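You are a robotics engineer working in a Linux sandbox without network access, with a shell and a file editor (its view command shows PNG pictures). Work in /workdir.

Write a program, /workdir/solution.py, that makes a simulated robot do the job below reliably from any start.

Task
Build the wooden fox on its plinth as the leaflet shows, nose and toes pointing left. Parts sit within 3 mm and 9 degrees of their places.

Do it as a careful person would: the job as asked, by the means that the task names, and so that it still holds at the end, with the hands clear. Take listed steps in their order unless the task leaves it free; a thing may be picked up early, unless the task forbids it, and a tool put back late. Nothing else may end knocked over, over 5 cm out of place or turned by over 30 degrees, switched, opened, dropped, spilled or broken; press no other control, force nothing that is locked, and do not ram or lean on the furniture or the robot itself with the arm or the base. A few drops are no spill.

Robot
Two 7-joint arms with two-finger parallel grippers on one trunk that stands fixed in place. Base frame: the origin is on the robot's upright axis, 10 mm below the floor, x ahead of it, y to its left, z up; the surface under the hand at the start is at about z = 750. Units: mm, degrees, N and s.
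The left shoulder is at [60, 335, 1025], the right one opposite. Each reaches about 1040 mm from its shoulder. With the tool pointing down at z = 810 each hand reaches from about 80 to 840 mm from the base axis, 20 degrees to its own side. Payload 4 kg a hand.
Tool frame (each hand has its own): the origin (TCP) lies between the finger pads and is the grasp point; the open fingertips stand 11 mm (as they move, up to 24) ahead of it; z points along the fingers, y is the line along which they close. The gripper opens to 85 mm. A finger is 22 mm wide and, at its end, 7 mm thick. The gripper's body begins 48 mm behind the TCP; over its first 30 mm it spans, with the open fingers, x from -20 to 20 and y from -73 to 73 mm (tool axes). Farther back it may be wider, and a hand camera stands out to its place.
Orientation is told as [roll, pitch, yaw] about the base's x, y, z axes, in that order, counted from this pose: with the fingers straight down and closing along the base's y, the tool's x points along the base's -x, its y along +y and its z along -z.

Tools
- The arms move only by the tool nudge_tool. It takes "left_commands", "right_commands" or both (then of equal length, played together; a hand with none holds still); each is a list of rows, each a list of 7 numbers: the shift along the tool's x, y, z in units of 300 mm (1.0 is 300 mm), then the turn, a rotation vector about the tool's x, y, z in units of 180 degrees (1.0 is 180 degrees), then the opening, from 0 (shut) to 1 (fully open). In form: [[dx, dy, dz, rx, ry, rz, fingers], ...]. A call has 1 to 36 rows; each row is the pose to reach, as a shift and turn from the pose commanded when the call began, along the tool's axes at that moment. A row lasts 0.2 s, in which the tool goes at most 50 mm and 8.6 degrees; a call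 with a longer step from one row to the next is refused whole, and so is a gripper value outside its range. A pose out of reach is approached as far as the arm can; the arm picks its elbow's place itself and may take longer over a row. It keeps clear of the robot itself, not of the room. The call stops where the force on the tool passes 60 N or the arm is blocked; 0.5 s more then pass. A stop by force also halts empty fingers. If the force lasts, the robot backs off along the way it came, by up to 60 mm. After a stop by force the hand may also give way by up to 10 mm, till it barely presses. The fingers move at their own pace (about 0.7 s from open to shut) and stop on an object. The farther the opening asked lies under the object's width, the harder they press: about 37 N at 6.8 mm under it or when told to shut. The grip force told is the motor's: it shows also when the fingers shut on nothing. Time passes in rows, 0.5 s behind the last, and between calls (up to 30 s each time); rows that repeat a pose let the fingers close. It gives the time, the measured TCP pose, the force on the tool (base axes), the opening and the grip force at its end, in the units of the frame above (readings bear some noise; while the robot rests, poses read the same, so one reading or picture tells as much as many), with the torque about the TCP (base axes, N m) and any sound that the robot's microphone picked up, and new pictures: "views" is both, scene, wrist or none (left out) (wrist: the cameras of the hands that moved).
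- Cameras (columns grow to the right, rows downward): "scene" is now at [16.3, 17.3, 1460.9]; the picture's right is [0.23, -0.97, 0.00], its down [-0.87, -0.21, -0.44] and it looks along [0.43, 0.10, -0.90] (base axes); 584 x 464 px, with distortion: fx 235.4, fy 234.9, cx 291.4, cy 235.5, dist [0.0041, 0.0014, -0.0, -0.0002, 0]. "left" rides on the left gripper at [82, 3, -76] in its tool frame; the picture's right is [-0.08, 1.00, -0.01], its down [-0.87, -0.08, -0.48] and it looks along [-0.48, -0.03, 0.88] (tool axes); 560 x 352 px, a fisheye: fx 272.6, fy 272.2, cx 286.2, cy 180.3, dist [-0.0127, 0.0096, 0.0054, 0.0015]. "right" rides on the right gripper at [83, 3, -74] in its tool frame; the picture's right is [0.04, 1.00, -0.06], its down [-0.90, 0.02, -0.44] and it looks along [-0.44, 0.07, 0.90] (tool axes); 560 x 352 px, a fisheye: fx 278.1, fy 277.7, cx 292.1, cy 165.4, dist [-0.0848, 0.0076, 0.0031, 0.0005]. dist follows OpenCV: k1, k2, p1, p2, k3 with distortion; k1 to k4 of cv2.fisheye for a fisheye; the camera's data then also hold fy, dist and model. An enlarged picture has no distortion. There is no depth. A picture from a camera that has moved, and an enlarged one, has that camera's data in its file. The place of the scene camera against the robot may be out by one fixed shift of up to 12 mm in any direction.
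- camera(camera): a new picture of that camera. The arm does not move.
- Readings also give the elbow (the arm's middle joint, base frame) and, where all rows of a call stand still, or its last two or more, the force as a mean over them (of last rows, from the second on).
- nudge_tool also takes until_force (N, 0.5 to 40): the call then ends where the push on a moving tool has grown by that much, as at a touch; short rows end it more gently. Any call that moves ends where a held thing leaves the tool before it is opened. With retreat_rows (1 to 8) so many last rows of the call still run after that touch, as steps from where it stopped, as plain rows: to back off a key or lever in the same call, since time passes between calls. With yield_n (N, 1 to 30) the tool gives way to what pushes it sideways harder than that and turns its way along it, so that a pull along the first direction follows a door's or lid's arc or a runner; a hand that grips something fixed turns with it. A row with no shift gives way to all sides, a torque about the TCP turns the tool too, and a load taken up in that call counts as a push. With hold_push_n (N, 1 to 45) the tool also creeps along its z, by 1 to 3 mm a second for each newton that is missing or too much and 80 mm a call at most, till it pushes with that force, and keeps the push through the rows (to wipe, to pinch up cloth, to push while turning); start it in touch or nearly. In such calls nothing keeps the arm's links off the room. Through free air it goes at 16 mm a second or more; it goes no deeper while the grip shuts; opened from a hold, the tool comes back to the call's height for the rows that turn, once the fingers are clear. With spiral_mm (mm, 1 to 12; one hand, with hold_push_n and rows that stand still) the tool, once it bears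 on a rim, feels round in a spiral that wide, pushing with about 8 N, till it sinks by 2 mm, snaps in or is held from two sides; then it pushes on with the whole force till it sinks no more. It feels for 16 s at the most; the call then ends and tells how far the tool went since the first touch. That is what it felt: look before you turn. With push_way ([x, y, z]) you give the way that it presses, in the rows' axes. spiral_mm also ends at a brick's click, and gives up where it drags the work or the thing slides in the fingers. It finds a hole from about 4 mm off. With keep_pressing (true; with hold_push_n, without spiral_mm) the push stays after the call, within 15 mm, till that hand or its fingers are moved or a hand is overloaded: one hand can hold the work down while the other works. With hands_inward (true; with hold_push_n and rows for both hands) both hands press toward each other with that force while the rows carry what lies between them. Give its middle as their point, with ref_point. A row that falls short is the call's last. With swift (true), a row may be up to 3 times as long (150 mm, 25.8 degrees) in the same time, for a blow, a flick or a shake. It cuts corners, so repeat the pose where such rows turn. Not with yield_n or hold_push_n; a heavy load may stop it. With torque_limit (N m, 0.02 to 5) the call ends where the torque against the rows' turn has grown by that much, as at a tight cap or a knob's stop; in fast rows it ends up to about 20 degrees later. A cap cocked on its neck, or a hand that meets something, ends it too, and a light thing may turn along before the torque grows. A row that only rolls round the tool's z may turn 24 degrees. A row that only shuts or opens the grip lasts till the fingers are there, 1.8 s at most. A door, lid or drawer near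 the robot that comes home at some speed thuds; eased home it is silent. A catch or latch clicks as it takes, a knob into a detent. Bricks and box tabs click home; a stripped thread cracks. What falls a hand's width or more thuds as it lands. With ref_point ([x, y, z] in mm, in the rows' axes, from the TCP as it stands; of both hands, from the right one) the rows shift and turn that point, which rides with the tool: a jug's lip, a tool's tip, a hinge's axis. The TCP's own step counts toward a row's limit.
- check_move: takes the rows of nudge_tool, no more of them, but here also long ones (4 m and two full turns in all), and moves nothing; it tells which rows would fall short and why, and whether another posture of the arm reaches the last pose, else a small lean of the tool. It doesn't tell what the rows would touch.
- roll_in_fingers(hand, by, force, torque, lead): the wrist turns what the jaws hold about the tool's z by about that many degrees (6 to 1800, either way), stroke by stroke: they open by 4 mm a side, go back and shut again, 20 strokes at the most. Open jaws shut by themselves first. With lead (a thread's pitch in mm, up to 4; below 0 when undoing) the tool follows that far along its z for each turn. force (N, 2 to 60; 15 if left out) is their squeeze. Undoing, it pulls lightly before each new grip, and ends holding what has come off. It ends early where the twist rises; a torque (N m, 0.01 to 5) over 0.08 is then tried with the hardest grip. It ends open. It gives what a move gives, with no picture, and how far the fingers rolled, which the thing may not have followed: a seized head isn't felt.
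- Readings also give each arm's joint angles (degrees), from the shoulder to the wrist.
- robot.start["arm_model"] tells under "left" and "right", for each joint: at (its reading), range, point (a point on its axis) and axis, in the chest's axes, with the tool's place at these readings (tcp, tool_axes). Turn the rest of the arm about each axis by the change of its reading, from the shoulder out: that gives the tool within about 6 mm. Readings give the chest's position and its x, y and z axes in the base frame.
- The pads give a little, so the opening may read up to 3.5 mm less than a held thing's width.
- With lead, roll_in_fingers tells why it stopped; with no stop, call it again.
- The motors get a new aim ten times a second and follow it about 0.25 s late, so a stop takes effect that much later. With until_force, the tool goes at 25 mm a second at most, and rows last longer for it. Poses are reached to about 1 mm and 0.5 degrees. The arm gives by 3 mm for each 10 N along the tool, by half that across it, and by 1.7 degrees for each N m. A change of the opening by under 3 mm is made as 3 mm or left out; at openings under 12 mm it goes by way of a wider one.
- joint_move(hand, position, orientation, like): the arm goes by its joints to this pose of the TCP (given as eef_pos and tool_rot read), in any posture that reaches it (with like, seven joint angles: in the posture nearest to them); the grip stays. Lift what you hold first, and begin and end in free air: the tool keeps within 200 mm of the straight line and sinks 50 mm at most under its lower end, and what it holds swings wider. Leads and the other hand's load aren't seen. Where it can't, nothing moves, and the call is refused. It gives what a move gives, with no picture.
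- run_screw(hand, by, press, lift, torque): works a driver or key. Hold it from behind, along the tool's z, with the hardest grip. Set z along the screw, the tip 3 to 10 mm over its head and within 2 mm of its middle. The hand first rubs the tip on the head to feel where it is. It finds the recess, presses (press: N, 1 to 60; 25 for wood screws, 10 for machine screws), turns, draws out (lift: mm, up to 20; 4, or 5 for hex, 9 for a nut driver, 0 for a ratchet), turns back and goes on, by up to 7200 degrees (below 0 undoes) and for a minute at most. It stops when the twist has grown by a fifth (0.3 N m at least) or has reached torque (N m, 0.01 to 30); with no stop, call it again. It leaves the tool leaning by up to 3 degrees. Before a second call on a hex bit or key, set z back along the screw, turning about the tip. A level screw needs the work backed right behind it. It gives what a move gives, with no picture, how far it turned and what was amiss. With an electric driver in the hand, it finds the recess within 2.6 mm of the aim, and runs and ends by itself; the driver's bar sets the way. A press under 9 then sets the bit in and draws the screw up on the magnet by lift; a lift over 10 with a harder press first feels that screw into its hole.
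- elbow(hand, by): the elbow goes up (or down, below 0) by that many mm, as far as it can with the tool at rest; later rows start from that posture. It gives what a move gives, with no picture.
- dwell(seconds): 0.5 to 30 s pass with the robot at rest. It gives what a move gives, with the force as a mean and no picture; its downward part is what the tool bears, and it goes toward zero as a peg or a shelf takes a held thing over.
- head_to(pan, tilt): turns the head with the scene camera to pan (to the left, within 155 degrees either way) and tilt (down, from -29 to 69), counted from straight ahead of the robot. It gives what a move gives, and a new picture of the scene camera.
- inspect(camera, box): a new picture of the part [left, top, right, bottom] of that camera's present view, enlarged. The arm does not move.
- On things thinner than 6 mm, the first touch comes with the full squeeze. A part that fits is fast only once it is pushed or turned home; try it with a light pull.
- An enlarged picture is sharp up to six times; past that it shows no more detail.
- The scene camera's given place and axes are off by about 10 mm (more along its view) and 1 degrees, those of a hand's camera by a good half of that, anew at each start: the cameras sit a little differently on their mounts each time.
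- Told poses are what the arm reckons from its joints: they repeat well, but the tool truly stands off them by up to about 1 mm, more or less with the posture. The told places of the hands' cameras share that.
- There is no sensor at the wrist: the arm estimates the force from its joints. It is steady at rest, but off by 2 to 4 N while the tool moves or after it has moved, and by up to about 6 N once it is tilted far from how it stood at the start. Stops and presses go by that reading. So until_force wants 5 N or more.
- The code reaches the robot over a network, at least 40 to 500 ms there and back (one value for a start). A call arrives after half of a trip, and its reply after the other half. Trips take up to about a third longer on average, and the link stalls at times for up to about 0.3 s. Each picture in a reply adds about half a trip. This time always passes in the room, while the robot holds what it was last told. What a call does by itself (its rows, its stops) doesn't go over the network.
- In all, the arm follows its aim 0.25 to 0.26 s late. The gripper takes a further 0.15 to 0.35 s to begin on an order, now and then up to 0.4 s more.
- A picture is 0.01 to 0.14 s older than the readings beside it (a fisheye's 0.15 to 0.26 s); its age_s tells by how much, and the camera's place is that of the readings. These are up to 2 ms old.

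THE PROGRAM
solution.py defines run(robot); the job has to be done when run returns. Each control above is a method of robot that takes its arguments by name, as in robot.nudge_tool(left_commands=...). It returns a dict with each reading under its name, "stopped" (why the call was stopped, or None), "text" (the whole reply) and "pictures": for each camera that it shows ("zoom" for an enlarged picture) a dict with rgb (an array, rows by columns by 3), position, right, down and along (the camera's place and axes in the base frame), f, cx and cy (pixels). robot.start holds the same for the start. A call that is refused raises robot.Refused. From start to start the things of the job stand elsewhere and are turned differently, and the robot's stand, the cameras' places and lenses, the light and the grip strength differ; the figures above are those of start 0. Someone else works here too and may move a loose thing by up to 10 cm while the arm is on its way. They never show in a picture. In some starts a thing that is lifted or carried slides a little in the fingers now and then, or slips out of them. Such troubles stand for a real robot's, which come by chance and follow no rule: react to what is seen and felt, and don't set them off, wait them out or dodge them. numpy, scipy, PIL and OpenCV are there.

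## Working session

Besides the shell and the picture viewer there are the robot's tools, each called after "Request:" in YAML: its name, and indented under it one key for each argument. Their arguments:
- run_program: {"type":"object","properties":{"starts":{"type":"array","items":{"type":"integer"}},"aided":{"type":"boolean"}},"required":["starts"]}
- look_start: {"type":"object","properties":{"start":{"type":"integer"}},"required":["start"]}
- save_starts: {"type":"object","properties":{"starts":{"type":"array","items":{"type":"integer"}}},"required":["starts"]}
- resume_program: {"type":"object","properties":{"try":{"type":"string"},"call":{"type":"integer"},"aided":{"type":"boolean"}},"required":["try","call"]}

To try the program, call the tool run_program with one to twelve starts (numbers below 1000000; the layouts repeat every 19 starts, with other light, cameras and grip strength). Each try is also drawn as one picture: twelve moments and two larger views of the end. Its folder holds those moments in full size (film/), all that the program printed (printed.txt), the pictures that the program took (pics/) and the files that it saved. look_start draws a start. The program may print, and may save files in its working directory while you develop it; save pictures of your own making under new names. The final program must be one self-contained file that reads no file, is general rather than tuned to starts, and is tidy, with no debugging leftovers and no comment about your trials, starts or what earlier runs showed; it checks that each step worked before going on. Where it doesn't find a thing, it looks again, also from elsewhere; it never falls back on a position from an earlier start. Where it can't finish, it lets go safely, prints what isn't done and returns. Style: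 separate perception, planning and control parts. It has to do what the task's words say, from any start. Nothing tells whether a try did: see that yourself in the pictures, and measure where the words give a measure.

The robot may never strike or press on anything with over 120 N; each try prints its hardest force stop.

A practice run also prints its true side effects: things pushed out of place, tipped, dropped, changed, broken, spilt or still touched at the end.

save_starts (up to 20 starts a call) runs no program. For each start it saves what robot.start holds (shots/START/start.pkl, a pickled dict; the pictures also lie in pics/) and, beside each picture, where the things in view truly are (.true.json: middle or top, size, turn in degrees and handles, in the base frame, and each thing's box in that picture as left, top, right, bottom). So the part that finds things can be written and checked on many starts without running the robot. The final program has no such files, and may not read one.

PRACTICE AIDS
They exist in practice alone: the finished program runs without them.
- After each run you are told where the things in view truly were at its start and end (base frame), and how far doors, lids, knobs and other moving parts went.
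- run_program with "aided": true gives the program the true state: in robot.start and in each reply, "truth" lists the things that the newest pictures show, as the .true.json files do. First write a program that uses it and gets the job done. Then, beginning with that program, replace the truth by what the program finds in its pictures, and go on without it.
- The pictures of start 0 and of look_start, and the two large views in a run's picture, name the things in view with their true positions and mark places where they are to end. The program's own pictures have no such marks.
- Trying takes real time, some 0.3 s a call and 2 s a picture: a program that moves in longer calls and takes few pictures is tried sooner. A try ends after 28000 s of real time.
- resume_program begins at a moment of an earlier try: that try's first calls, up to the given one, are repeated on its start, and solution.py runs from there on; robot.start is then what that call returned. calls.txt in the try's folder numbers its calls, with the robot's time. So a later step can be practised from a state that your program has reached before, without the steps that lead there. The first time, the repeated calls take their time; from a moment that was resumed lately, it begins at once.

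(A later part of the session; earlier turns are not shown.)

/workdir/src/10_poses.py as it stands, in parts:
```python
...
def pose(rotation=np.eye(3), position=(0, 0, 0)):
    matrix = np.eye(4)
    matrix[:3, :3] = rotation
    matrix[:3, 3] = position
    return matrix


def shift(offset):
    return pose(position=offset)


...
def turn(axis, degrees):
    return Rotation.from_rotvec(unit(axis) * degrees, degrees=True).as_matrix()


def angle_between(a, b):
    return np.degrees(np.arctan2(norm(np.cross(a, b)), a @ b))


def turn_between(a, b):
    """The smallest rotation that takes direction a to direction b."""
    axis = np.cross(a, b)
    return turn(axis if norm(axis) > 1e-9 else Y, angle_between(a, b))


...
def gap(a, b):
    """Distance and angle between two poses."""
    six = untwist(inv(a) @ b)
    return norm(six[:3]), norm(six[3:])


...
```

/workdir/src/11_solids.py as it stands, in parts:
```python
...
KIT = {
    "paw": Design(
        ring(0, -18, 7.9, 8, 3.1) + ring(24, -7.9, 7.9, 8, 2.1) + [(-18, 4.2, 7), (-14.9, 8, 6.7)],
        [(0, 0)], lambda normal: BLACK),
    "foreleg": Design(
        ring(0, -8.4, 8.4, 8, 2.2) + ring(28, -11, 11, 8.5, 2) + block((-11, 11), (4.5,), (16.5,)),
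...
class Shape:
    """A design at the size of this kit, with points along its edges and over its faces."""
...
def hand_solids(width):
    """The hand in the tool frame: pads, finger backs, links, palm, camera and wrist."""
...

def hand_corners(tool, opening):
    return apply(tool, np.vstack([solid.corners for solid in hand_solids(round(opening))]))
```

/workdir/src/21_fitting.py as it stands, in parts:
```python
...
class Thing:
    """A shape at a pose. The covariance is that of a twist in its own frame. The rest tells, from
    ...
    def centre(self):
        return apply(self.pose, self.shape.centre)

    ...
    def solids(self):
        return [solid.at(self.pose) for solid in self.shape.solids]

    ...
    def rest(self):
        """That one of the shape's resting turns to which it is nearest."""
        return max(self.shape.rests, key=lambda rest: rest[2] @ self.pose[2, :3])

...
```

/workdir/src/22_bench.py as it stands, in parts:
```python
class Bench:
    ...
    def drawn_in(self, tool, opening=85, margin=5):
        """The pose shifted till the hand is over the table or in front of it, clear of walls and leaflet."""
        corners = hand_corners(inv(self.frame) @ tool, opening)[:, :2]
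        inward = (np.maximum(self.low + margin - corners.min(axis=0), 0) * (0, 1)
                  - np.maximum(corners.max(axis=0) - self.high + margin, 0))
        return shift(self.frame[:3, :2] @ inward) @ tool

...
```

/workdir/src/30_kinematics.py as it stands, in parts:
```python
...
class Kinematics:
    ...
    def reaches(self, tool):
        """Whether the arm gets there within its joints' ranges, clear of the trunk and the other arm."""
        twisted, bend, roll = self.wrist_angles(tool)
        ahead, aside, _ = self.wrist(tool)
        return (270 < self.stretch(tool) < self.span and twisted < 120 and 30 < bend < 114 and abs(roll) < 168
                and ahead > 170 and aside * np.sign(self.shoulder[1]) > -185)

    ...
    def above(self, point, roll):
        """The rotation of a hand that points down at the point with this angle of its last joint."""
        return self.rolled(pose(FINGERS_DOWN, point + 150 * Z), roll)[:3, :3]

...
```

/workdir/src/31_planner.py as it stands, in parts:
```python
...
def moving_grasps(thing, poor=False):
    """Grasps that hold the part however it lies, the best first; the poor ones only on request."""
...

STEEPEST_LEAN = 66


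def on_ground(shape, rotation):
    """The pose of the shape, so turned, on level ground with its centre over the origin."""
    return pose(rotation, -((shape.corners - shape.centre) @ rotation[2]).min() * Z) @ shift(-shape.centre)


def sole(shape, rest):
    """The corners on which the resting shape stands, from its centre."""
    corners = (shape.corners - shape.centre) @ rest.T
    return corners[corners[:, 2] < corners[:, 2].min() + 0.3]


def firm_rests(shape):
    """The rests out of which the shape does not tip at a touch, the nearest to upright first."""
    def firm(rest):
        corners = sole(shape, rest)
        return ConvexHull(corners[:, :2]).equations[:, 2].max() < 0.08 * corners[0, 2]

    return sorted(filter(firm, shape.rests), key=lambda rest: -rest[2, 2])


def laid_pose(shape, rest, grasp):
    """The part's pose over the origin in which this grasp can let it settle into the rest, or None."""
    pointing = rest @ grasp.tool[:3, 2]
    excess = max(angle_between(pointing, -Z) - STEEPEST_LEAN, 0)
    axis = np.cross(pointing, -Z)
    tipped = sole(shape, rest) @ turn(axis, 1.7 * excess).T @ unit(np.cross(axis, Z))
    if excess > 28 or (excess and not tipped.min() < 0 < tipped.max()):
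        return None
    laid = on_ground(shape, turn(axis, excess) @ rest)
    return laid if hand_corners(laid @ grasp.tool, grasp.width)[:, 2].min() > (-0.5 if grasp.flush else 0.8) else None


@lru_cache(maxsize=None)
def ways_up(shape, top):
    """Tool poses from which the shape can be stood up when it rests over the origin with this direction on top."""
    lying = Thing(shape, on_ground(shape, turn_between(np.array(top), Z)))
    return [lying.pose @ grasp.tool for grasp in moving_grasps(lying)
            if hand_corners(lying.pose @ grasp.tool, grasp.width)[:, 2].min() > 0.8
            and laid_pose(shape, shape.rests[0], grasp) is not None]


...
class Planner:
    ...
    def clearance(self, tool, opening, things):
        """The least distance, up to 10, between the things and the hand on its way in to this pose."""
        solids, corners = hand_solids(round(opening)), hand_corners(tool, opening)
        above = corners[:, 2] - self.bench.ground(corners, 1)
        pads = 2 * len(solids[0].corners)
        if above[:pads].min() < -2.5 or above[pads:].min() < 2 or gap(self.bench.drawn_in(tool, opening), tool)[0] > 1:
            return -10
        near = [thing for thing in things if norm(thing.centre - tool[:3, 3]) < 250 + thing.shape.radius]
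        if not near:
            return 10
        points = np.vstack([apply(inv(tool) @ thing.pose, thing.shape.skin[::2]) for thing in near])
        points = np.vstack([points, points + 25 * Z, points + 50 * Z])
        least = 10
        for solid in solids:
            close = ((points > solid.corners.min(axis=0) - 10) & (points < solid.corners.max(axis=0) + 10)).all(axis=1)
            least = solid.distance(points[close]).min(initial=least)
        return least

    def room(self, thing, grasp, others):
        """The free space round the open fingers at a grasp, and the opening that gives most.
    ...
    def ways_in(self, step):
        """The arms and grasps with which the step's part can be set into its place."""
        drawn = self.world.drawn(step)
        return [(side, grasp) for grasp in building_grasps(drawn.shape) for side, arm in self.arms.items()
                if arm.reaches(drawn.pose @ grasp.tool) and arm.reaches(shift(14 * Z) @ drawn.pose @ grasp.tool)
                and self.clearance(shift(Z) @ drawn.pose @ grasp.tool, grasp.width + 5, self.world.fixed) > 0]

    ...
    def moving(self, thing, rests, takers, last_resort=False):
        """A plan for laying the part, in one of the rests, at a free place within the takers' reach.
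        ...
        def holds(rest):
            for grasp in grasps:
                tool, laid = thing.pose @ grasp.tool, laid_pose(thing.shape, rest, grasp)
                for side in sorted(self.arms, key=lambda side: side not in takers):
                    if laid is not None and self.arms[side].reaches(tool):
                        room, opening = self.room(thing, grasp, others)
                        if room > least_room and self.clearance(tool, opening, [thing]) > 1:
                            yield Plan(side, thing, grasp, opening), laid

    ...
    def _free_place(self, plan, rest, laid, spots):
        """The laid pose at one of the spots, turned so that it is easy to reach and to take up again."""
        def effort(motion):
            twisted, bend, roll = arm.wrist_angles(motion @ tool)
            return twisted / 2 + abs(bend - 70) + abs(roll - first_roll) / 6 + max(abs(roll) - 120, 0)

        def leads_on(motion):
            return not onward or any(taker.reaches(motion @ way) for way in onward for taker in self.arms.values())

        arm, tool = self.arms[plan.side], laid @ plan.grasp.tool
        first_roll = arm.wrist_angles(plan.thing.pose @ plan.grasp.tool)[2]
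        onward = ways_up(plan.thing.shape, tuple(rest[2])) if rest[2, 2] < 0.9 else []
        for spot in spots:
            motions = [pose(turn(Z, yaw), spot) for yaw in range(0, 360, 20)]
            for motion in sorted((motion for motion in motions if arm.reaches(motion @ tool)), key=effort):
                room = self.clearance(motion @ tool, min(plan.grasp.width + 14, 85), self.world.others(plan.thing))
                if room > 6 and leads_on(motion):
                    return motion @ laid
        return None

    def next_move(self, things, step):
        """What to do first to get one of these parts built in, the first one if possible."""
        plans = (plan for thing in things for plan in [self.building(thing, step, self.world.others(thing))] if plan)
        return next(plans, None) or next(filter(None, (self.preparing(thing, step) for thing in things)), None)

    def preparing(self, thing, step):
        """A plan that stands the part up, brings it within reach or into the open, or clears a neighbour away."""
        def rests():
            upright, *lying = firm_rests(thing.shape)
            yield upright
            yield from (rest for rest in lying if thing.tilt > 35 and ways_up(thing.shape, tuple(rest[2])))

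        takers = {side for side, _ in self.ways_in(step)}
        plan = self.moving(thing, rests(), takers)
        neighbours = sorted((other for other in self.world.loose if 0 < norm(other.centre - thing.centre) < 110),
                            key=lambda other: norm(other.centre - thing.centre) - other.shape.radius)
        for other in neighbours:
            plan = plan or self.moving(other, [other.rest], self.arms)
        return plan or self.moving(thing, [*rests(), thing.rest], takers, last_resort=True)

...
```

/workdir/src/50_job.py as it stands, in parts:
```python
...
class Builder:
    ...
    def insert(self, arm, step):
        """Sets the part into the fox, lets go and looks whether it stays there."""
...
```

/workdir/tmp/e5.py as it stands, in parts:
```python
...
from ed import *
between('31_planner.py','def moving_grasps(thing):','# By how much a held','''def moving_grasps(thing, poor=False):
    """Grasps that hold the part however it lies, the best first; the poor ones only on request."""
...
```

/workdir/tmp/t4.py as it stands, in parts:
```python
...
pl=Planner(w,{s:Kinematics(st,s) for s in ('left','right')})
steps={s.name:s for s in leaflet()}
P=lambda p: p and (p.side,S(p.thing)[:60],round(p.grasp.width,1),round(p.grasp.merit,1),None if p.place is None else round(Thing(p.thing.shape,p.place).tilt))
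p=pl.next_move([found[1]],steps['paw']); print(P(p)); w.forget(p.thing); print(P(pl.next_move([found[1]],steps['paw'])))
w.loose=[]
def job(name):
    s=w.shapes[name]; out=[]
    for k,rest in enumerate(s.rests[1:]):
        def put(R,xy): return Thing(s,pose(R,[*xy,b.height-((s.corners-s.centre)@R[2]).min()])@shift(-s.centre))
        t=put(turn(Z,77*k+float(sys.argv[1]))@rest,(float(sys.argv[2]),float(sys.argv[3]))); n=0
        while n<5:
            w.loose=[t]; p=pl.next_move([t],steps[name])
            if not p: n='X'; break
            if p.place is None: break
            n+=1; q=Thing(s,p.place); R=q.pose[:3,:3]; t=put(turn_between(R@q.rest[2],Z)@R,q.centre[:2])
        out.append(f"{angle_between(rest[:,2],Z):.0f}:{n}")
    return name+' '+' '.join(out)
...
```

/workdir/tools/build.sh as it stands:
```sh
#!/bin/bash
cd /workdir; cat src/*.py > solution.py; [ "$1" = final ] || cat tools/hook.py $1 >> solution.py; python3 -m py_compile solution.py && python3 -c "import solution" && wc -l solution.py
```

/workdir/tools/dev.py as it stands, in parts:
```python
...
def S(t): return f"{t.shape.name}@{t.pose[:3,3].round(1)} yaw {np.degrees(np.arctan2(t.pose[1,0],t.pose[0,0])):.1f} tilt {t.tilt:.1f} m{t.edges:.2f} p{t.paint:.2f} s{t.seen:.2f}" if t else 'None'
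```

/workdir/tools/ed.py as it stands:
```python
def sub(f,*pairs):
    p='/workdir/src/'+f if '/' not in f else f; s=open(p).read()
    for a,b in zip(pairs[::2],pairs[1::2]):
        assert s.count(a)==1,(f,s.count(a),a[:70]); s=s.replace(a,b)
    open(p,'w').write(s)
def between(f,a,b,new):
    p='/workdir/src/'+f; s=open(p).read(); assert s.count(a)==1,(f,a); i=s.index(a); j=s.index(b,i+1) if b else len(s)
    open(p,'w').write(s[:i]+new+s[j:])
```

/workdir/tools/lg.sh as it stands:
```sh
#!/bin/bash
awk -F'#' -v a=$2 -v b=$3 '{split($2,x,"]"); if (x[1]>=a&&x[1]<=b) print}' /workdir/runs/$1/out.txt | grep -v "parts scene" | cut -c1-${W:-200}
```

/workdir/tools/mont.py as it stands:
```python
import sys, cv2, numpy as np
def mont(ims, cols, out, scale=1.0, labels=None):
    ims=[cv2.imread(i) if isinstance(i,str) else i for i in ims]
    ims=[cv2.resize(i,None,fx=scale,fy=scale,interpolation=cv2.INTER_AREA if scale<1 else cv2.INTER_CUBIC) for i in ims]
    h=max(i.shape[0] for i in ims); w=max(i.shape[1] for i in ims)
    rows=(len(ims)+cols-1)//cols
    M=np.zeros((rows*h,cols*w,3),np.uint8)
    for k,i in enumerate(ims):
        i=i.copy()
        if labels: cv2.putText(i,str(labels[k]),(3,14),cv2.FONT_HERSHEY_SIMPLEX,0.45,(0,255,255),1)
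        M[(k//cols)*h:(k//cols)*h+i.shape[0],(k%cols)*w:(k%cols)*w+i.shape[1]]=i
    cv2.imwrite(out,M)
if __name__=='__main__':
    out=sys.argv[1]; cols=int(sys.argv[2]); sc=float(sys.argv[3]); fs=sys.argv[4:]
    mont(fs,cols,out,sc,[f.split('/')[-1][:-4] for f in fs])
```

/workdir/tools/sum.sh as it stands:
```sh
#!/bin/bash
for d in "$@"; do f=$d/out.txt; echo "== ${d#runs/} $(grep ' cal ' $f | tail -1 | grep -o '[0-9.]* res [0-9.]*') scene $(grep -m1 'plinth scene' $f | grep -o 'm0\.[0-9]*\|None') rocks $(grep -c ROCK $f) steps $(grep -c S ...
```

```bash
cd /workdir && cat > tmp/t5.py <<'E'
import sys; sys.path.insert(0,'tools')
from dev import *
for name in sys.argv[1:]:
    s=Shape(name,KIT[name],1.04); firm=firm_rests(s)
    print(name,'firm',[k for k,r in enumerate(s.rests) if any(r is f for f in firm)])
    for k,r in enumerate(s.rests[1:],1):
        if r[2,1]<-0.05: continue
        t=Thing(s,on_ground(s,r)); gs=[g for g in moving_grasps(t,True) if hand_corners(t.pose@g.tool,g.width)[:,2].min()>0.8]
        to={}
        for j,q in enumerate(s.rests):
            if j!=k and any(q is f for f in firm):
                g=next((g for g in gs if laid_pose(s,q,g) is not None),None)
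                if g: to[j]=round(float(g.merit))
        print(' ',k,(-r[2]).round(1),'ways',len(ways_up(s,tuple(r[2]))),'best',gs and round(gs[0].merit),to)
E
python3 tmp/t5.py tip back head
```

```text
tip firm [0, 1, 2, 3, 4, 5, 6, 7, 9]
  1 [-0.8 -0.   0.6] ways 0 best 2 {2: -6, 3: -6, 6: 1, 7: 1}
  2 [-0.6 -0.6  0.6] ways 0 best 0 {5: -3}
  4 [ 0.  -0.9  0.5] ways 0 best -1 {5: -4, 7: -4}
  6 [ 0.7 -0.7  0.2] ways 0 best 1 {1: -1, 4: -6, 5: -4}
  8 [ 1.  -0.   0.1] ways 8 best 2 {0: 1, 2: 0, 3: 0, 6: -6, 7: -6, 9: 2}
  9 [ 1.  -0.  -0.1] ways 11 best 2 {0: 0, 6: -5, 7: -5}
back firm [0, 3, 4]
  1 [-1.  0. -0.] ways 7 best 2 {0: 2, 3: 1, 4: 1}
  2 [ 0.  -1.   0.1] ways 5 best 4 {0: 1, 3: 2, 4: 2}
  3 [-0.  -0.1  1. ] ways 0 best 4 {4: 4}
  6 [ 1. -0. -0.] ways 6 best 2 {0: 2, 3: 1, 4: 1}
head firm [0, 1, 2, 3, 4, 5, 7, 10, 12, 13, 16]
  1 [-0.6 -0.8  0.2] ways 0 best -4 {2: -6, 3: -4, 4: -5, 5: -9, 7: -4, 12: -6, 13: -6}
  3 [-0.5 -0.8  0. ] ways 0 best 3 {1: 1, 2: 1, 4: 1, 7: 1}
  5 [-0.5 -0.   0.9] ways 0 best 3 {1: -3, 2: -4, 3: -3, 4: -4, 7: -5, 10: -6, 12: 3, 13: 3}
  6 [ 0. -1. -0.] ways 4 best 2 {0: -1, 1: 0, 3: 2, 7: 1, 12: 1, 13: 1, 16: 1}
  7 [-0.  -0.9  0.4] ways 2 best -1 {0: -3, 12: -3, 13: -5}
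  8 [ 0.  -0.8  0.7] ways 0 best 2 {1: 2, 3: 1, 5: -4, 7: 2, 12: -2, 13: 0, 16: -1}
  12 [ 0.7 -0.   0.7] ways 0 best 4 {1: -6, 2: -6, 5: 4, 7: -7, 10: -7, 13: 4, 16: 4}
  13 [ 0.9 -0.   0.5] ways 4 best 4 {0: 3, 1: -8, 2: -8, 5: 3, 7: -2, 10: -2, 12: 4, 16: 4}
  14 [ 0.9 -0.3 -0. ] ways 15 best 2 {0: 2, 1: 2, 3: 2, 5: 1, 7: 2, 10: 0, 12: 1, 13: 1, 16: 1}
  16 [ 1.  -0.  -0.3] ways 20 best 4 {0: 3, 7: -3, 10: -3, 12: 4, 13: 4}
```

```bash
cd /workdir && cat > tmp/e6.py <<'E'
import sys; sys.path.insert(0,'tools')
from ed import *
between('31_planner.py','def firm_rests(','def laid_pose(','''def steadiness(shape, rest):
    """By what angle the resting shape can lean before it tips."""
    corners = sole(shape, rest)
    return np.degrees(np.arctan(ConvexHull(corners[:, :2]).equations[:, 2].max() / corners[0, 2]))


''')
sub('31_planner.py','turn(axis, 1.7 * excess)','turn(axis, min(1.7 * excess, excess + 14))','excess > 28 or','excess > 50 or',
'''            upright, *lying = firm_rests(thing.shape)
            yield upright
''','''            upright, *lying = thing.shape.rests
            yield upright
            lying.sort(key=lambda rest: -rest[2, 2] - min(steadiness(thing.shape, rest), 8))
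''','''            for grasp in grasps:
                tool, laid = thing.pose @ grasp.tool, laid_pose(thing.shape, rest, grasp)
                for side in sorted(self.arms, key=lambda side: side not in takers):
                    if laid is not None and self.arms[side].reaches(tool):
''','''            for grasp in sorted(grasps, key=lambda grasp: excess_lean(rest, grasp) // 15):
                tool, laid = thing.pose @ grasp.tool, laid_pose(thing.shape, rest, grasp)
                for side in sorted(self.arms, key=lambda side: side not in takers):
                    if laid is not None and self.arms[side].reaches(tool):
''','''    pointing = rest @ grasp.tool[:3, 2]
    excess = max(angle_between(pointing, -Z) - STEEPEST_LEAN, 0)
    axis = np.cross(pointing, -Z)
''','''    excess, axis = excess_lean(rest, grasp), np.cross(rest @ grasp.tool[:3, 2], -Z)
''','''STEEPEST_LEAN = 66


''','','''def laid_pose(''','''def excess_lean(rest, grasp, steepest=66):
    """By how much the hand would have to lean more than it can to hold the part in the rest."""
    return max(angle_between(rest @ grasp.tool[:3, 2], -Z) - steepest, 0)


def laid_pose(''')
E
python3 tmp/e6.py; python3 - <<'E'
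s=open('/workdir/tmp/t4.py').read()
s=s.replace("n+=1; q=","path.append([j for j,r in enumerate(s.rests) if r is Thing(s,p.place).rest][0]); n+=1; q=").replace("); n=0","); n=0; path=[k+1]").replace("""{n}")""","""{n if n in (1,2,3) else (n,path)}")""")
open('/workdir/tmp/t4.py','w').write(s)
E
export OMP_NUM_THREADS=1 OPENBLAS_NUM_THREADS=1; time python3 tmp/t4.py 0 330 150;  python3 tmp/t4.py 130 450 -200 | tail -11
```

```text
('left', 'foreleg@[308.5 494.2 738.3] yaw 2.0 tilt 0.0 m0.95 p0.97 s1.', np.float64(17.6), -2.5, 0)
('left', 'paw@[286.4 465.5 746.1] yaw -180.0 tilt 90.0 m0.79 p0.93 s0.', np.float64(26.9), np.float64(-0.2), 0)
paw 119:1 111:2 111:2 90:2 180:2 90:2 90:1
foreleg 81:1 85:2 85:2 85:1 85:1 89:1 180:2 89:1 85:1 85:1 85:2 85:2 81:1
thigh 94:1 61:1 149:2 89:2 180:2 89:2 139:2 82:1
chest 84:2 84:('X', [2]) 94:1 94:1 86:1 105:1 160:2 180:2 160:2 105:1 86:1 88:1
haunch 86:1 99:1 99:1 86:1 105:1 160:2 180:2 160:2 105:1 86:1 101:1 101:1 100:1
back 90:1 96:1 174:2 174:2 96:1 90:1
neck 95:1 63:1 80:1 80:1 83:1 83:1 147:2 87:1 87:1 85:1 99:1 150:2 180:2 150:2 99:1 85:1 152:2 152:2 147:2 98:1 98:1 99:1
head 103:3 103:3 90:2 90:2 149:2 90:1 114:1 131:1 131:1 114:3 90:1 137:2 118:1 90:1 90:1 75:1
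ear 90:1 111:1 90:1 112:2 112:1 90:1 111:2 90:1
tail 101:1 96:1 96:1 93:2 93:1 150:2 150:2 93:2 77:1 150:2 150:2 77:1 93:1 145:2 77:1 77:1 68:1
tip 130:(5, [1, 6, 6, 6, 6, 6]) 126:1 126:1 119:2 119:2 103:(5, [6, 6, 6, 6, 6, 6]) 103:(5, [7, 7, 7, 7, 7, 7]) 98:1 85:1
paw 119:1 111:2 111:2 90:1 180:(5, [5, 4, 4, 4, 4, 4]) 90:1 90:2
foreleg 81:1 85:2 85:2 85:1 85:2 89:1 180:2 89:1 85:1 85:1 85:2 85:2 81:1
thigh 94:1 61:1 149:2 89:1 180:2 89:1 139:2 82:1
chest 84:2 84:2 94:1 94:1 86:1 105:1 160:2 180:2 160:2 105:1 86:1 88:1
haunch 86:1 99:1 99:1 86:1 105:1 160:2 180:2 160:2 105:1 86:1 101:1 101:1 100:1
back 90:1 96:1 174:2 174:2 96:1 90:1
neck 95:1 63:1 80:1 80:1 83:1 83:1 147:2 87:1 87:1 85:1 99:1 150:2 180:2 150:2 99:1 85:1 152:2 152:2 147:2 98:1 98:1 99:1
head 103:2 103:3 90:2 90:2 149:2 90:1 114:1 131:2 131:1 114:3 90:1 137:2 118:1 90:1 90:1 75:2
ear 90:1 111:1 90:2 112:1 112:1 90:1 111:2 90:1
tail 101:1 96:1 96:1 93:2 93:2 150:2 150:2 93:2 77:1 150:2 150:2 77:1 93:1 145:2 77:1 77:1 68:1
tip 130:1 126:1 126:1 119:(5, [4, 7, 7, 7, 7, 7]) 119:(5, [5, 6, 6, 6, 6, 6]) 103:(5, [6, 6, 6, 6, 6, 6]) 103:(5, [7, 7, 7, 7, 7, 7]) 98:1 85:1
real	0m29.937s
user	0m51.097s
sys	0m0.103s
```

```bash
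cd /workdir && cat > tmp/t6.py <<'E'
exec(open('tmp/t4.py').read().split('p=pl.next_move([found')[0])
w.loose=[]
for name,k,yaw,xy in (('paw',5,77*4+130,(450,-200)),('tip',6,77*5,(330,150))):
    s=w.shapes[name]
    def put(R,xy): return Thing(s,pose(R,[*xy,b.height-((s.corners-s.centre)@R[2]).min()])@shift(-s.centre))
    t=put(turn(Z,yaw)@s.rests[k],xy); w.loose=[t]; p=pl.next_move([t],steps[name]); q=Thing(s,p.place); R=q.pose[:3,:3]; t=put(turn_between(R@q.rest[2],Z)@R,q.centre[:2]); w.loose=[t]
    print(name,S(t),len(ways_up(s,tuple(t.rest[2]))))
    for g in moving_grasps(t):
        l=laid_pose(s,s.rests[0],g)
        if l is not None:
            r=[a.reaches(t.pose@g.tool) for a in pl.arms.values()]; room,o=pl.room(t,g,[])
            print('  ',round(g.merit,1),round(g.width,1),round(excess_lean(s.rests[0],g)),np.array(r),round(room,1),round(pl.clearance(t.pose@g.tool,o,[t]),1))
E
python3 tmp/t6.py | head -40
```

```text
paw paw@[496.1 -88.5 755.4] yaw 100.0 tilt 90.0 m0.00 p0.00 s0.00 5
   -0.2 26.9 0 [ True  True] -10.0 -10
   -0.7 26.9 0 [ True  True] -10.0 -10
   -1.2 26.9 9 [ True  True] 7.0 7.1
   -2.4 26.9 0 [False False] -10.0 -10
   -2.6 26.9 0 [False False] -10.0 -10
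tip tip@[281.7  68.2 765.3] yaw 81.2 tilt 103.0 m0.00 p0.00 s0.00 1
   -2.2 36.5 37 [False  True] 7.0 7.0
```

```bash
cd /workdir && cat > tmp/e7.py <<'E'
import sys; sys.path.insert(0,'tools')
from ed import *
sub('31_planner.py','''    return laid if hand_corners(laid @ grasp.tool, grasp.width)[:, 2].min() > (-0.5 if grasp.flush else 0.8) else None
''','''    return laid if clears_ground(laid, grasp) else None
''','''def excess_lean(''','''def clears_ground(place, grasp):
    """Whether the hand, holding a part at this pose, stays above level ground through the origin."""
    heights = hand_corners(place @ grasp.tool, grasp.width)[:, 2]
    return heights[:PAD_CORNERS].min() > (-0.5 if grasp.flush else 0.8) and heights[PAD_CORNERS:].min() > 3


def excess_lean(''','''        pads = 2 * len(solids[0].corners)
        if above[:pads].min() < -2.5 or above[pads:].min() < 2 or gap(self.bench.drawn_in(tool, opening), tool)[0] > 1:
''','''        if (above[:PAD_CORNERS].min() < -2.5 or above[PAD_CORNERS:].min() < 2
                or gap(self.bench.drawn_in(tool, opening), tool)[0] > 1):
''','''    """Tool poses from which the shape can be stood up when it rests over the origin with this direction on top."""''','''    """The grasps with which the shape can be stood up when it rests with this direction on top."""''',
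'''    return [lying.pose @ grasp.tool for grasp in moving_grasps(lying)
            if hand_corners(lying.pose @ grasp.tool, grasp.width)[:, 2].min() > 0.8
            and laid_pose(shape, shape.rests[0], grasp) is not None]
''','''    return [grasp for grasp in moving_grasps(lying)
            if clears_ground(lying.pose, grasp) and laid_pose(shape, shape.rests[0], grasp) is not None]
''','''            return not onward or any(taker.reaches(motion @ way) for way in onward for taker in self.arms.values())

        arm, tool = self.arms[plan.side], laid @ plan.grasp.tool
''','''            settled = motion @ on_ground(shape, rest)
            return not onward or any(
                taker.reaches(settled @ grasp.tool) and self.clearance(settled @ grasp.tool, grasp.width, others) > 6
                for grasp in onward for taker in self.arms.values())

        shape, others = plan.thing.shape, self.world.others(plan.thing)
        arm, tool = self.arms[plan.side], laid @ plan.grasp.tool
''','ways_up(plan.thing.shape, ','ways_up(shape, ','''                room = self.clearance(motion @ tool, min(plan.grasp.width + 14, 85), self.world.others(plan.thing))
                if room > 6 and leads_on(motion):''','''                if self.clearance(motion @ tool, min(plan.grasp.width + 14, 85), others) > 6 and leads_on(motion):''')
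sub('11_solids.py','''def hand_corners(''','''PAD_CORNERS = 2 * len(hand_solids(0)[0].corners)


def hand_corners(''')
E
python3 tmp/e7.py; export OMP_NUM_THREADS=1 OPENBLAS_NUM_THREADS=1; for a in "0 330 150" "130 450 -200" "240 260 380"; do python3 tmp/t4.py $a | tail -11 | grep "("; done
```

```text
chest 84:2 84:('X', [2]) 94:1 94:1 86:1 105:1 160:2 180:2 160:2 105:1 86:1 88:1
tip 130:2 126:1 126:1 119:(5, [4, 4, 4, 4, 4, 4]) 119:(5, [5, 5, 5, 5, 5, 5]) 103:2 103:2 98:1 85:1
tip 130:1 126:1 126:1 119:(5, [4, 4, 4, 4, 4, 4]) 119:(5, [5, 5, 5, 5, 5, 5]) 103:2 103:2 98:1 85:1
head 103:(4, [1, 12, 16, 16, 0]) 103:(4, [2, 2, 12, 16, 0]) 90:3 90:2 149:3 90:2 114:(4, [7, 12, 16, 16, 0]) 131:1 131:2 114:2 90:1 137:3 118:1 90:2 90:1 75:1
tail 101:1 96:2 96:2 93:1 93:1 150:('X', [6]) 150:2 93:1 77:1 150:('X', [10]) 150:2 77:1 93:2 145:2 77:2 77:1 68:1
tip 130:1 126:2 126:2 119:(5, [4, 4, 4, 4, 4, 4]) 119:(5, [5, 5, 5, 5, 5, 5]) 103:2 103:3 98:2 85:2
```

```bash
cd /workdir && cat > tmp/e8.py <<'E'
import sys; sys.path.insert(0,'tools')
from ed import *
between('31_planner.py','        def rests():','        neighbours = sorted(','''        def useful_rests():
            yield upright
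            yield from (rest for rest in lying if ways_up(thing.shape, tuple(rest[2])))

        upright, *lying = thing.shape.rests if thing.tilt > 35 else thing.shape.rests[:1]
        lying.sort(key=lambda rest: -rest[2, 2] - min(steadiness(thing.shape, rest), 8))
        takers = {side for side, _ in self.ways_in(step)}
        plan = self.moving(thing, useful_rests(), takers)
''')
sub('31_planner.py','[*rests(), thing.rest]','[*useful_rests(), *lying]')
E
python3 tmp/e8.py; export OMP_NUM_THREADS=1 OPENBLAS_NUM_THREADS=1; for a in "0 330 150" ; do python3 tmp/t4.py $a | tail -11 | grep "(\|tip"; done; tools/build.sh; rm -rf runs/00* runs/01[0-4]*
```

```text
chest 84:2 84:('X', [2]) 94:1 94:1 86:1 105:1 160:2 180:2 160:2 105:1 86:1 88:1
tip 130:2 126:1 126:1 119:2 119:2 103:2 103:2 98:1 85:1
2025 solution.py
```

Request:
run_program:
  starts: [11,6,13,15,18,16]

```text
start 11: the program ran to its end; ended at 994 s after 551 calls; force stops 0; side effects: none; picture: runs/018_start11/film.png
truly, at the start (base frame, mm): black paw middle [314.0, -90.0, 764.0], turned -86.0 degrees; black paw middle [292.0, 483.0, 746.0], turned 180.0 degrees; black paw middle [246.0, -170.0, 764.0], turned 8.0 degrees; black paw middle [266.0, -242.0, 764.0], turned 126.0 degrees; foreleg block middle [300.0, 427.0, 766.0], turned -120.0 degrees; foreleg block middle [309.0, 495.0, 757.0], turned 2.0 degrees; thigh block middle [510.0, -233.0, 766.0], turned 112.0 degrees; thigh block middle [284.0, 125.0, 766.0], turned 15.0 degrees; chest block middle [362.0, 319.0, 764.0], turned 51.0 degrees; haunch block middle [306.0, -168.0, 764.0], turned 75.0 degrees; back block middle [498.0, 311.0, 757.0], turned -41.0 degrees; neck block middle [234.0, 335.0, 764.0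], turned 135.0 degrees; fox head middle [537.0, 190.0, 766.0], turned -6.0 degrees; fox ear middle [189.0, 168.0, 744.0], turned 95.0 degrees; fox ear middle [446.0, -246.0, 764.0], turned 153.0 degrees; tail block middle [455.0, -111.0, 772.0], turned 32.0 degrees
truly, at the end (base frame, mm): black paw middle [454.0, 133.0, 784.0], turned -90.0 degrees; black paw middle [417.0, 51.0, 784.0], turned -90.0 degrees; black paw middle [417.0, 133.0, 784.0], turned -90.0 degrees; black paw middle [454.0, 50.0, 784.0], turned -90.0 degrees; foreleg block middle [455.0, 128.0, 811.0], turned -90.0 degrees; foreleg block middle [417.0, 128.0, 811.0], turned -90.0 degrees; thigh block middle [454.0, 48.0, 811.0], turned -90.0 degrees; thigh block middle [417.0, 48.0, 811.0], turned -90.0 degrees; chest block middle [436.0, 121.0, 838.0], turned -90.0 degrees; haunch block middle [436.0, 51.0, 838.0], turned -90.0 degrees; back block middle [436.0, 85.0, 856.0], turned -90.0 degrees; neck block middle [436.0, 141.0, 863.0], turned -90.0 degrees; fox head middle [437.0, 157.0, 890.0], turned -90.0 degrees; fox ear middle [423.0, 143.0, 917.0], turned 90.0 degrees; fox ear middle [450.0, 143.0, 917.0], turned 90.0 degrees; tail block middle [436.0, 29.0, 871.0], turned -90.0 degrees
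built 17 t 994.0 wall 1050

start 6: the program ran to its end; ended at 762 s after 485 calls; force stops 0; side effects: none; picture: runs/018_start6/film.png
truly, at the start (base frame, mm): black paw middle [409.0, 319.0, 758.0], turned -69.0 degrees; black paw middle [426.0, 19.0, 758.0], turned -121.0 degrees; black paw middle [390.0, 21.0, 758.0], turned 78.0 degrees; black paw middle [416.0, -215.0, 758.0], turned 98.0 degrees; foreleg block middle [522.0, 147.0, 760.0], turned 75.0 degrees; foreleg block middle [371.0, 318.0, 760.0], turned -75.0 degrees; thigh block middle [568.0, -287.0, 760.0], turned -80.0 degrees; thigh block middle [391.0, -59.0, 760.0], turned 45.0 degrees; chest block middle [373.0, 154.0, 758.0], turned -128.0 degrees; haunch block middle [641.0, 196.0, 758.0], turned 97.0 degrees; back block middle [685.0, -76.0, 751.0], turned -105.0 degrees; neck block middle [422.0, 229.0, 758.0], turned -157.0 degrees; fox head middle [689.0, -438.0, 760.0], turned 71.0 degrees; fox ear middle [577.0, 177.0, 758.0], turned -22.0 degrees; fox ear middle [680.0, -305.0, 758.0], turned 163.0 degrees; tail block middle [620.0, -237.0, 766.0], turned 113.0 degrees
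truly, at the end (base frame, mm): black paw middle [571.0, -90.0, 777.0], turned -87.0 degrees; black paw middle [567.0, -10.0, 777.0], turned -88.0 degrees; black paw middle [603.0, -9.0, 777.0], turned -87.0 degrees; black paw middle [607.0, -89.0, 777.0], turned -87.0 degrees; foreleg block middle [567.0, -15.0, 803.0], turned -88.0 degrees; foreleg block middle [603.0, -13.0, 803.0], turned -87.0 degrees; thigh block middle [607.0, -91.0, 803.0], turned -88.0 degrees; thigh block middle [571.0, -92.0, 803.0], turned -88.0 degrees; chest block middle [586.0, -21.0, 829.0], turned -88.0 degrees; haunch block middle [589.0, -88.0, 829.0], turned -87.0 degrees; back block middle [588.0, -56.0, 847.0], turned 93.0 degrees; neck block middle [585.0, -2.0, 853.0], turned -87.0 degrees; fox head middle [584.0, 14.0, 879.0], turned -87.0 degrees; fox ear middle [598.0, 1.0, 905.0], turned -87.0 degrees; fox ear middle [572.0, 0.0, 905.0], turned 93.0 degrees; tail block middle [590.0, -110.0, 861.0], turned -88.0 degrees
built 17 t 762.1 wall 876

start 13: the program ran to its end; ended at 1262 s after 669 calls; force stops 0; side effects: none; picture: runs/018_start13/film.png
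truly, at the start (base frame, mm): black paw middle [522.0, -115.0, 767.0], turned -42.0 degrees; black paw middle [577.0, 123.0, 767.0], turned -8.0 degrees; black paw middle [518.0, -233.0, 767.0], turned 9.0 degrees; black paw middle [414.0, -57.0, 767.0], turned 18.0 degrees; foreleg block middle [414.0, 113.0, 769.0], turned 132.0 degrees; foreleg block middle [413.0, 373.0, 769.0], turned 92.0 degrees; thigh block middle [631.0, -282.0, 769.0], turned -31.0 degrees; thigh block middle [518.0, 146.0, 769.0], turned -35.0 degrees; chest block middle [544.0, 343.0, 767.0], turned -63.0 degrees; haunch block middle [640.0, 362.0, 767.0], turned -166.0 degrees; back block middle [730.0, 188.0, 760.0], turned -116.0 degrees; neck block middle [613.0, 429.0, 758.0], turned 5.0 degrees; fox head middle [509.0, -304.0, 769.0], turned 112.0 degrees; fox ear middle [453.0, 319.0, 767.0], turned 177.0 degrees; fox ear middle [437.0, -324.0, 767.0], turned -75.0 degrees; tail block middle [572.0, -177.0, 774.0], turned -145.0 degrees
truly, at the end (base frame, mm): black paw middle [576.0, 58.0, 786.0], turned -94.0 degrees; black paw middle [570.0, -18.0, 786.0], turned -94.0 degrees; black paw middle [610.0, 56.0, 786.0], turned -94.0 degrees; black paw middle [604.0, -20.0, 786.0], turned -94.0 degrees; foreleg block middle [575.0, 53.0, 811.0], turned 86.0 degrees; foreleg block middle [610.0, 51.0, 811.0], turned 86.0 degrees; thigh block middle [570.0, -20.0, 811.0], turned -94.0 degrees; thigh block middle [604.0, -22.0, 811.0], turned -94.0 degrees; chest block middle [592.0, 46.0, 836.0], turned -94.0 degrees; haunch block middle [588.0, -18.0, 835.0], turned -94.0 degrees; back block middle [730.0, 189.0, 760.0], turned -116.0 degrees; neck block middle [613.0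, 429.0, 758.0], turned 5.0 degrees; fox head middle [509.0, -304.0, 769.0], turned 112.0 degrees; fox ear middle [453.0, 319.0, 767.0], turned 177.0 degrees; fox ear middle [437.0, -324.0, 767.0], turned -75.0 degrees; tail block middle [572.0, -177.0, 774.0], turned -145.0 degrees
built 10 t 1261.8 wall 1140

start 15: the program ran to its end; ended at 906 s after 608 calls; force stops 0; side effects: none; picture: runs/018_start15/film.png
truly, at the start (base frame, mm): black paw middle [444.0, 225.0, 760.0], turned 91.0 degrees; black paw middle [381.0, 45.0, 760.0], turned -94.0 degrees; black paw middle [362.0, 238.0, 760.0], turned 97.0 degrees; black paw middle [414.0, -51.0, 760.0], turned -142.0 degrees; foreleg block middle [425.0, 503.0, 745.0], turned -151.0 degrees; foreleg block middle [560.0, -95.0, 762.0], turned 6.0 degrees; thigh block middle [440.0, -200.0, 762.0], turned 17.0 degrees; thigh block middle [527.0, 211.0, 762.0], turned 98.0 degrees; chest block middle [659.0, 268.0, 760.0], turned -160.0 degrees; haunch block middle [482.0, 379.0, 760.0], turned 106.0 degrees; back block middle [667.0, 16.0, 754.0], turned -31.0 degrees; neck block middle [368.0, 471.0, 760.0], turned 98.0 degrees; fox head middle [682.0, -146.0, 762.0], turned -60.0 degrees; fox ear middle [423.0, 312.0, 760.0], turned 123.0 degrees; fox ear middle [577.0, -263.0, 760.0], turned -173.0 degrees; tail block middle [604.0, -106.0, 768.0], turned 26.0 degrees
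truly, at the end (base frame, mm): black paw middle [555.0, 51.0, 779.0], turned -85.0 degrees; black paw middle [581.0, 128.0, 779.0], turned -84.0 degrees; black paw middle [588.0, 54.0, 779.0], turned -84.0 degrees; black paw middle [547.0, 125.0, 779.0], turned -85.0 degrees; foreleg block middle [548.0, 120.0, 803.0], turned -85.0 degrees; foreleg block middle [581.0, 123.0, 803.0], turned 95.0 degrees; thigh block middle [588.0, 52.0, 803.0], turned -84.0 degrees; thigh block middle [555.0, 48.0, 803.0], turned -84.0 degrees; chest block middle [565.0, 116.0, 826.0], turned -85.0 degrees; haunch block middle [572.0, 53.0, 826.0], turned -85.0 degrees; back block middle [569.0, 83.0, 843.0], turned -84.0 degrees; neck block middle [564.0, 133.0, 849.0], turned -84.0 degrees; fox head middle [562.0, 148.0, 873.0], turned -84.0 degrees; fox ear middle [575.0, 137.0, 897.0], turned -84.0 degrees; fox ear middle [551.0, 134.0, 897.0], turned 96.0 degrees; tail block middle [574.0, 33.0, 856.0], turned -84.0 degrees
built 17 t 906.0 wall 1076

start 18: the program ran to its end; ended at 1345 s after 897 calls; force stops 0; side effects: none; picture: runs/018_start18/film.png
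truly, at the start (base frame, mm): black paw middle [408.0, 287.0, 755.0], turned 155.0 degrees; black paw middle [424.0, 2.0, 755.0], turned -105.0 degrees; black paw middle [428.0, 83.0, 755.0], turned 171.0 degrees; black paw middle [487.0, -463.0, 737.0], turned -89.0 degrees; foreleg block middle [579.0, 310.0, 757.0], turned -118.0 degrees; foreleg block middle [404.0, 223.0, 757.0], turned 147.0 degrees; thigh block middle [496.0, -366.0, 757.0], turned 172.0 degrees; thigh block middle [468.0, -55.0, 757.0], turned 62.0 degrees; chest block middle [532.0, 171.0, 755.0], turned 163.0 degrees; haunch block middle [676.0, 336.0, 755.0], turned 30.0 degrees; back block middle [676.0, 245.0, 749.0], turned 40.0 degrees; neck block middle [568.0, 389.0, 746.0], turned 45.0 degrees; fox head middle [581.0, -306.0, 757.0], turned -138.0 degrees; fox ear middle [383.0, 177.0, 746.0], turned 90.0 degrees; fox ear middle [638.0, -391.0, 755.0], turned 142.0 degrees; tail block middle [657.0, -226.0, 763.0], turned -178.0 degrees
truly, at the end (base frame, mm): black paw middle [643.0, -58.0, 776.0], turned -85.0 degrees; black paw middle [636.0, 23.0, 776.0], turned -85.0 degrees; black paw middle [599.0, 20.0, 776.0], turned -85.0 degrees; black paw middle [607.0, -62.0, 776.0], turned -85.0 degrees; foreleg block middle [600.0, 15.0, 802.0], turned -84.0 degrees; foreleg block middle [636.0, 18.0, 802.0], turned 95.0 degrees; thigh block middle [607.0, -65.0, 802.0], turned -85.0 degrees; thigh block middle [644.0, -61.0, 802.0], turned -85.0 degrees; chest block middle [619.0, 10.0, 828.0], turned -84.0 degrees; haunch block middle [626.0, -59.0, 828.0], turned -85.0 degrees; back block middle [622.0, -27.0, 846.0], turned -85.0 degrees; neck block middle [617.0,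 29.0, 853.0], turned -85.0 degrees; fox head middle [616.0, 45.0, 879.0], turned -85.0 degrees; fox ear middle [630.0, 32.0, 906.0], turned -85.0 degrees; fox ear middle [603.0, 30.0, 906.0], turned 95.0 degrees; tail block middle [628.0, -81.0, 861.0], turned -85.0 degrees
built 16 t 1344.8 wall 1512

start 16: the program ran to its end; ended at 791 s after 434 calls; force stops 0; side effects: none; picture: runs/018_start16/film.png
truly, at the start (base frame, mm): black paw middle [412.0, 258.0, 765.0], turned -51.0 degrees; black paw middle [493.0, 290.0, 765.0], turned 63.0 degrees; black paw middle [361.0, -243.0, 765.0], turned 60.0 degrees; black paw middle [377.0, -26.0, 765.0], turned -156.0 degrees; foreleg block middle [418.0, 339.0, 767.0], turned -25.0 degrees; foreleg block middle [425.0, 217.0, 767.0], turned 148.0 degrees; thigh block middle [603.0, -279.0, 767.0], turned 49.0 degrees; thigh block middle [397.0, 75.0, 767.0], turned -95.0 degrees; chest block middle [488.0, -138.0, 765.0], turned -152.0 degrees; haunch block middle [614.0, 240.0, 765.0], turned 10.0 degrees; back block middle [628.0, 453.0, 758.0], turned 116.0 degrees; neck block middle [398.0, 478.0, 762.0], turned -136.0 degrees; fox head middle [716.0, 271.0, 767.0], turned 168.0 degrees; fox ear middle [627.0, 310.0, 765.0], turned -22.0 degrees; fox ear middle [564.0, -178.0, 765.0], turned -78.0 degrees; tail block middle [589.0, -108.0, 773.0], turned 99.0 degrees
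truly, at the end (base frame, mm): black paw middle [601.0, 132.0, 786.0], turned -96.0 degrees; black paw middle [592.0, 46.0, 786.0], turned -96.0 degrees; black paw middle [554.0, 50.0, 786.0], turned -96.0 degrees; black paw middle [563.0, 135.0, 786.0], turned -96.0 degrees; foreleg block middle [563.0, 130.0, 814.0], turned 84.0 degrees; foreleg block middle [601.0, 127.0, 814.0], turned 84.0 degrees; thigh block middle [554.0, 47.0, 814.0], turned -96.0 degrees; thigh block middle [592.0, 43.0, 814.0], turned -96.0 degrees; chest block middle [581.0, 121.0, 842.0], turned -96.0 degrees; haunch block middle [574.0, 49.0, 842.0], turned -96.0 degrees; back block middle [577.0, 83.0, 861.0], turned 84.0 degrees; neck block middle [584.0, 141.0, 868.0], turned -96.0 degrees; fox head middle [586.0, 158.0, 896.0], turned -96.0 degrees; fox ear middle [598.0, 142.0, 924.0], turned -96.0 degrees; fox ear middle [571.0, 145.0, 924.0], turned 84.0 degrees; tail block middle [572.0, 26.0, 877.0], turned -96.0 degrees
built 17 t 790.9 wall 884
```

```bash
cd /workdir && tools/sum.sh runs/018*
```

```text
== 018_start11 1.0374 res 0.58 scene m0.64 rocks 0 steps 23 looks 27 reviews 1 elbows 34 [994 1050 #551] END
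== 018_start13 0.9583 res 0.56 scene m0.69 rocks 2 steps 23 looks 121 reviews 0 elbows 12 [1262 1140 #669] END
12  no way was found to take the back  #312 #345 #376 #409
== 018_start15 0.9288 res 0.53 scene m0.72 rocks 5 steps 20 looks 27 reviews 3 elbows 39 [906 1076 #608] END
1  the paw does not go home  #131
1  the tail under it is not seen in its place  #558
== 018_start16 1.0796 res 0.5 scene m0.72 rocks 0 steps 22 looks 20 reviews 1 elbows 24 [791 884 #434] END
4  the right arm : : the arm was blocked (upper arm on something outside)  #398 #399 #400 #403
1  the right arm : it fell short  #402
== 018_start18 1.0183 res 0.52 scene m0.69 rocks 1 steps 29 looks 34 reviews 3 elbows 119 [1345 1512 #897] END
1  the right arm : : the arm was blocked (upper arm on something outside)  #131
1  the right arm : : the held thing left the tool  #437
1  the tip does not lie in the fingers as it should  #475
1  the tip is not seen in its place  #527
9  the right arm : it fell short  #595 #632 #668 #705
== 018_start6 1.0007 res 0.46 scene m0.76 rocks 0 steps 19 looks 25 reviews 2 elbows 16 [762 876 #485] END
1  the right arm : : the held thing left the tool  #65
```

```bash
cd /workdir && W=230 tools/lg.sh 018_start13 278 300; echo; W=330 tools/lg.sh 018_start16 394 410
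```

```text
[481 527 #278]  locate chest@[592.2 51.9 821. ] yaw -94.0 tilt 0.1 m0.80 p0.98 s0.95 miss [ 0. -0.19 0.02 0.02 -0.01 0.02]
[484 532 #279]  fingers 58.5 58.5 0.1 F [-1.4, 1.0, 1.4]
[485 534 #281]  locate chest@[592.3 52.1 820.8] yaw -93.9 tilt 0.0 m0.87 p0.99 s1.00 miss [-0.18 0.01 -0.16 -0.07 0.15 0.02]
[485 534 #281]  BUILT chest [ 0.65 0.75 -0.03 -0.03 0.02 0.2 ]
[485 534 #281] STEP back (42, 0)
[485 534 #281]  plan None
[491 539 #284]  parts left back@[727.6 188.9 752.4] yaw 63.9 tilt 15.6 m0.91 p0.97 s1.00
[491 540 #284]  plan None
[497 544 #287]  parts left back@[727.7 188.8 752. ] yaw -116.0 tilt 15.5 m0.92 p0.99 s1.00
[497 545 #287]  plan None
[507 552 #292]  parts left back@[727.3 188.8 752.5] yaw 64.0 tilt 15.8 m0.92 p0.99 s1.00
[507 552 #292]  plan None
[513 557 #295]  parts left back@[727.7 188.4 752.1] yaw 64.0 tilt 15.7 m0.92 p0.99 s1.00
[513 557 #295]  plan None
[519 562 #298]  parts left back@[727.9 188.7 752.5] yaw 63.8 tilt 15.6 m0.92 p0.97 s1.00
[519 563 #298]  plan None

[711 799 #394]  locate tail@[573. 32.7 850.2] yaw -95.7 tilt 0.4 m0.61 p0.99 s0.78 miss [-0.75 0.53 0.07 0.19 0.46 0.02]
[714 803 #395]  fingers 43.4 43.8 0.1 F [-0.2, 0.5, -0.8]
[715 805 #397]  locate tail@[572.7 32.1 850.3] yaw -95.8 tilt 0.6 m0.81 p0.99 s0.90 miss [ 0.59 -0.22 0.07 0.03 0.12 -0.12]
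[715 805 #397]  BUILT tail [-0.48 0.83 -0.74 0.1 0.54 0.07]
[715 805 #397] STEP tip (100, 0)
[715 806 #397]  plan ('right', 'tip@[ 524.5 -249.3 747.4] yaw -35.6 tilt 0.1 m0.91 p0.99 s0.59', ([ 1., 0., 23., 0., 0., 0.]), (34.3), 48, None)
[719 808 #398]  stopped: stopped in row 12 (right hand): the arm was blocked (upper arm on something outside); the commanded pose is now the measured one
[719 808 #398]  FOLLOW right stopped in row 12 (right hand): the arm was blocked (upper a [ 0.07 23.89 4.62] [ 560.2 -250.1 866.5] [-25 56 -68 88 54 73 91] [0.0, 0.2, -0.3] 
[719 808 #398] TROUBLE the right arm did not get through: stopped in row 12 (right hand): the arm was blocked (upper arm on something outside); the commanded pose is now the measured one
[719 808 #398] STEP tip (100, 0)
[719 808 #398]  plan ('right', 'tip@[ 524.5 -249.3 747.4] yaw -35.6 tilt 0.1 m0.91 p0.99 s0.59', ([ 1., 0., 23., 0., 0., 0.]), (34.3), 48, None)
[722 810 #399]  stopped: stopped in row 4 (right hand): the arm was blocked (upper arm on something outside); the commanded pose is now the measured one
[722 810 #399]  FOLLOW right stopped in row 4 (right hand): the arm was blocked (upper ar [-1.53 23.39 3.52] [ 558.6 -250.6 865.4] [-24 53 -63 88 50 70 96] [-0.2, 1.3, -0.6] 
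[722 810 #399] TROUBLE the right arm did not get through: stopped in row 4 (right hand): the arm was blocked (upper arm on something outside); the commanded pose is now the measured one
[722 810 #399] STEP tip (100, 0)
[722 810 #399]  plan ('right', 'tip@[ 524.5 -249.3 747.4] yaw -35.6 tilt 0.1 m0.91 p0.99 s0.59', ([ 1., 0., 23., 0., 0., 0.]), (34.3), 48, None)
[724 812 #400]  stopped: stopped in row 5 (right hand): the arm was blocked (upper arm on something outside); the commanded pose is now the measured one
[724 812 #400]  FOLLOW right stopped in row 5 (right hand): the arm was blocked (upper ar [-0.33 6.29 0.72] [ 559.8 -267.7 862.6] [-26 53 -63 89 51 69 98] [0.8, 0.5, -0.7] 
[724 812 #400] TROUBLE the right arm did not get through: stopped in row 5 (right hand): the arm was blocked (upper arm on something outside); the commanded pose is now the measured one
[724 812 #400] STEP tip (100, 0)
[724 812 #400]  plan ('right', 'tip@[ 524.5 -249.3 747.4] yaw -35.6 tilt 0.1 m0.91 p0.99 s0.59', ([ 1., 0., 23., 0., 0., 0.]), (34.3), 48, None)
[727 814 #401]  FOLLOW right None [0.27 6.19 1.92] [ 560.4 -267.8 863.8] [-26 53 -63 89 50 69 99] [0.1, -0.2, -2.0] 
[728 815 #402]  FOLLOW right None [-0.03 6.69 1.62] [ 560.1 -267.3 863.5] [-26 54 -63 89 50 69 99] [0.2, 0.0, -0.7] 
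[728 815 #402] TROUBLE the right arm did not get through: it fell short
[728 815 #402] STEP tip (100, 0)
[728 815 #402]  plan ('right', 'tip@[ 524.5 -249.3 747.4] yaw -35.6 tilt 0.1 m0.91 p0.99 s0.59', ([ 1., 0., 23., 0., 0., 0.]), (34.3), 48, None)
[731 817 #403]  stopped: stopped in row 4 (right hand): the arm was blocked (upper arm on something outside); the commanded pose is now the measured one
[731 817 #403]  FOLLOW right stopped in row 4 (right hand): the arm was blocked (upper ar [-1.13 7.99 2.62] [ 559. -266. 864.5] [-24 52 -60 89 47 67 101] [-0.3, 0.4, -0.5] 
[731 817 #403] TROUBLE the right arm did not get through: stopped in row 4 (right hand): the arm was blocked (upper arm on something outside); the commanded pose is now the measured one
[731 817 #403] STEP tip (100, 0)
[731 817 #403]  plan ('right', 'tip@[ 524.5 -249.3 747.4] yaw -35.6 tilt 0.1 m0.91 p0.99 s0.59', ([ 1., 0., 23., 0., 0., 0.]), (34.3), 48, None)
[736 820 #405]  elbow right [351.9, -476.9, 1289.9] -> [318.9, -356.1, 1356.0]
[736 821 #406]  parts right tip@[ 523.8 -249.4 747.4] yaw -35.2 tilt 0.1 m0.87 p0.97 s1.00
[736 821 #406]  plan ('right', 'tip@[ 523.8 -249.4 747.4] yaw -35.2 tilt 0.1 m0.87 p0.97 s1.00', ([ 1., 0., 23., 0., 0., 0.]), (34.3), 48, None)
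[740 824 #408]  locate tip@[ 524. -249.5 747.6] yaw -35.2 tilt 0.1 m0.86 p0.98 s1.00 miss [0.19 0.09 0.27 0.05 0.01 0.04]
[744 826 #409]  feel [-0.02 0.28 -0.04] F [0.3, 0.8, -1.1] q [ 1 44 -14 101 16 37 121]
[746 830 #410]  fingers 29.3 33.9 15.3 F [-0.6, 1.5, 3.8]
```

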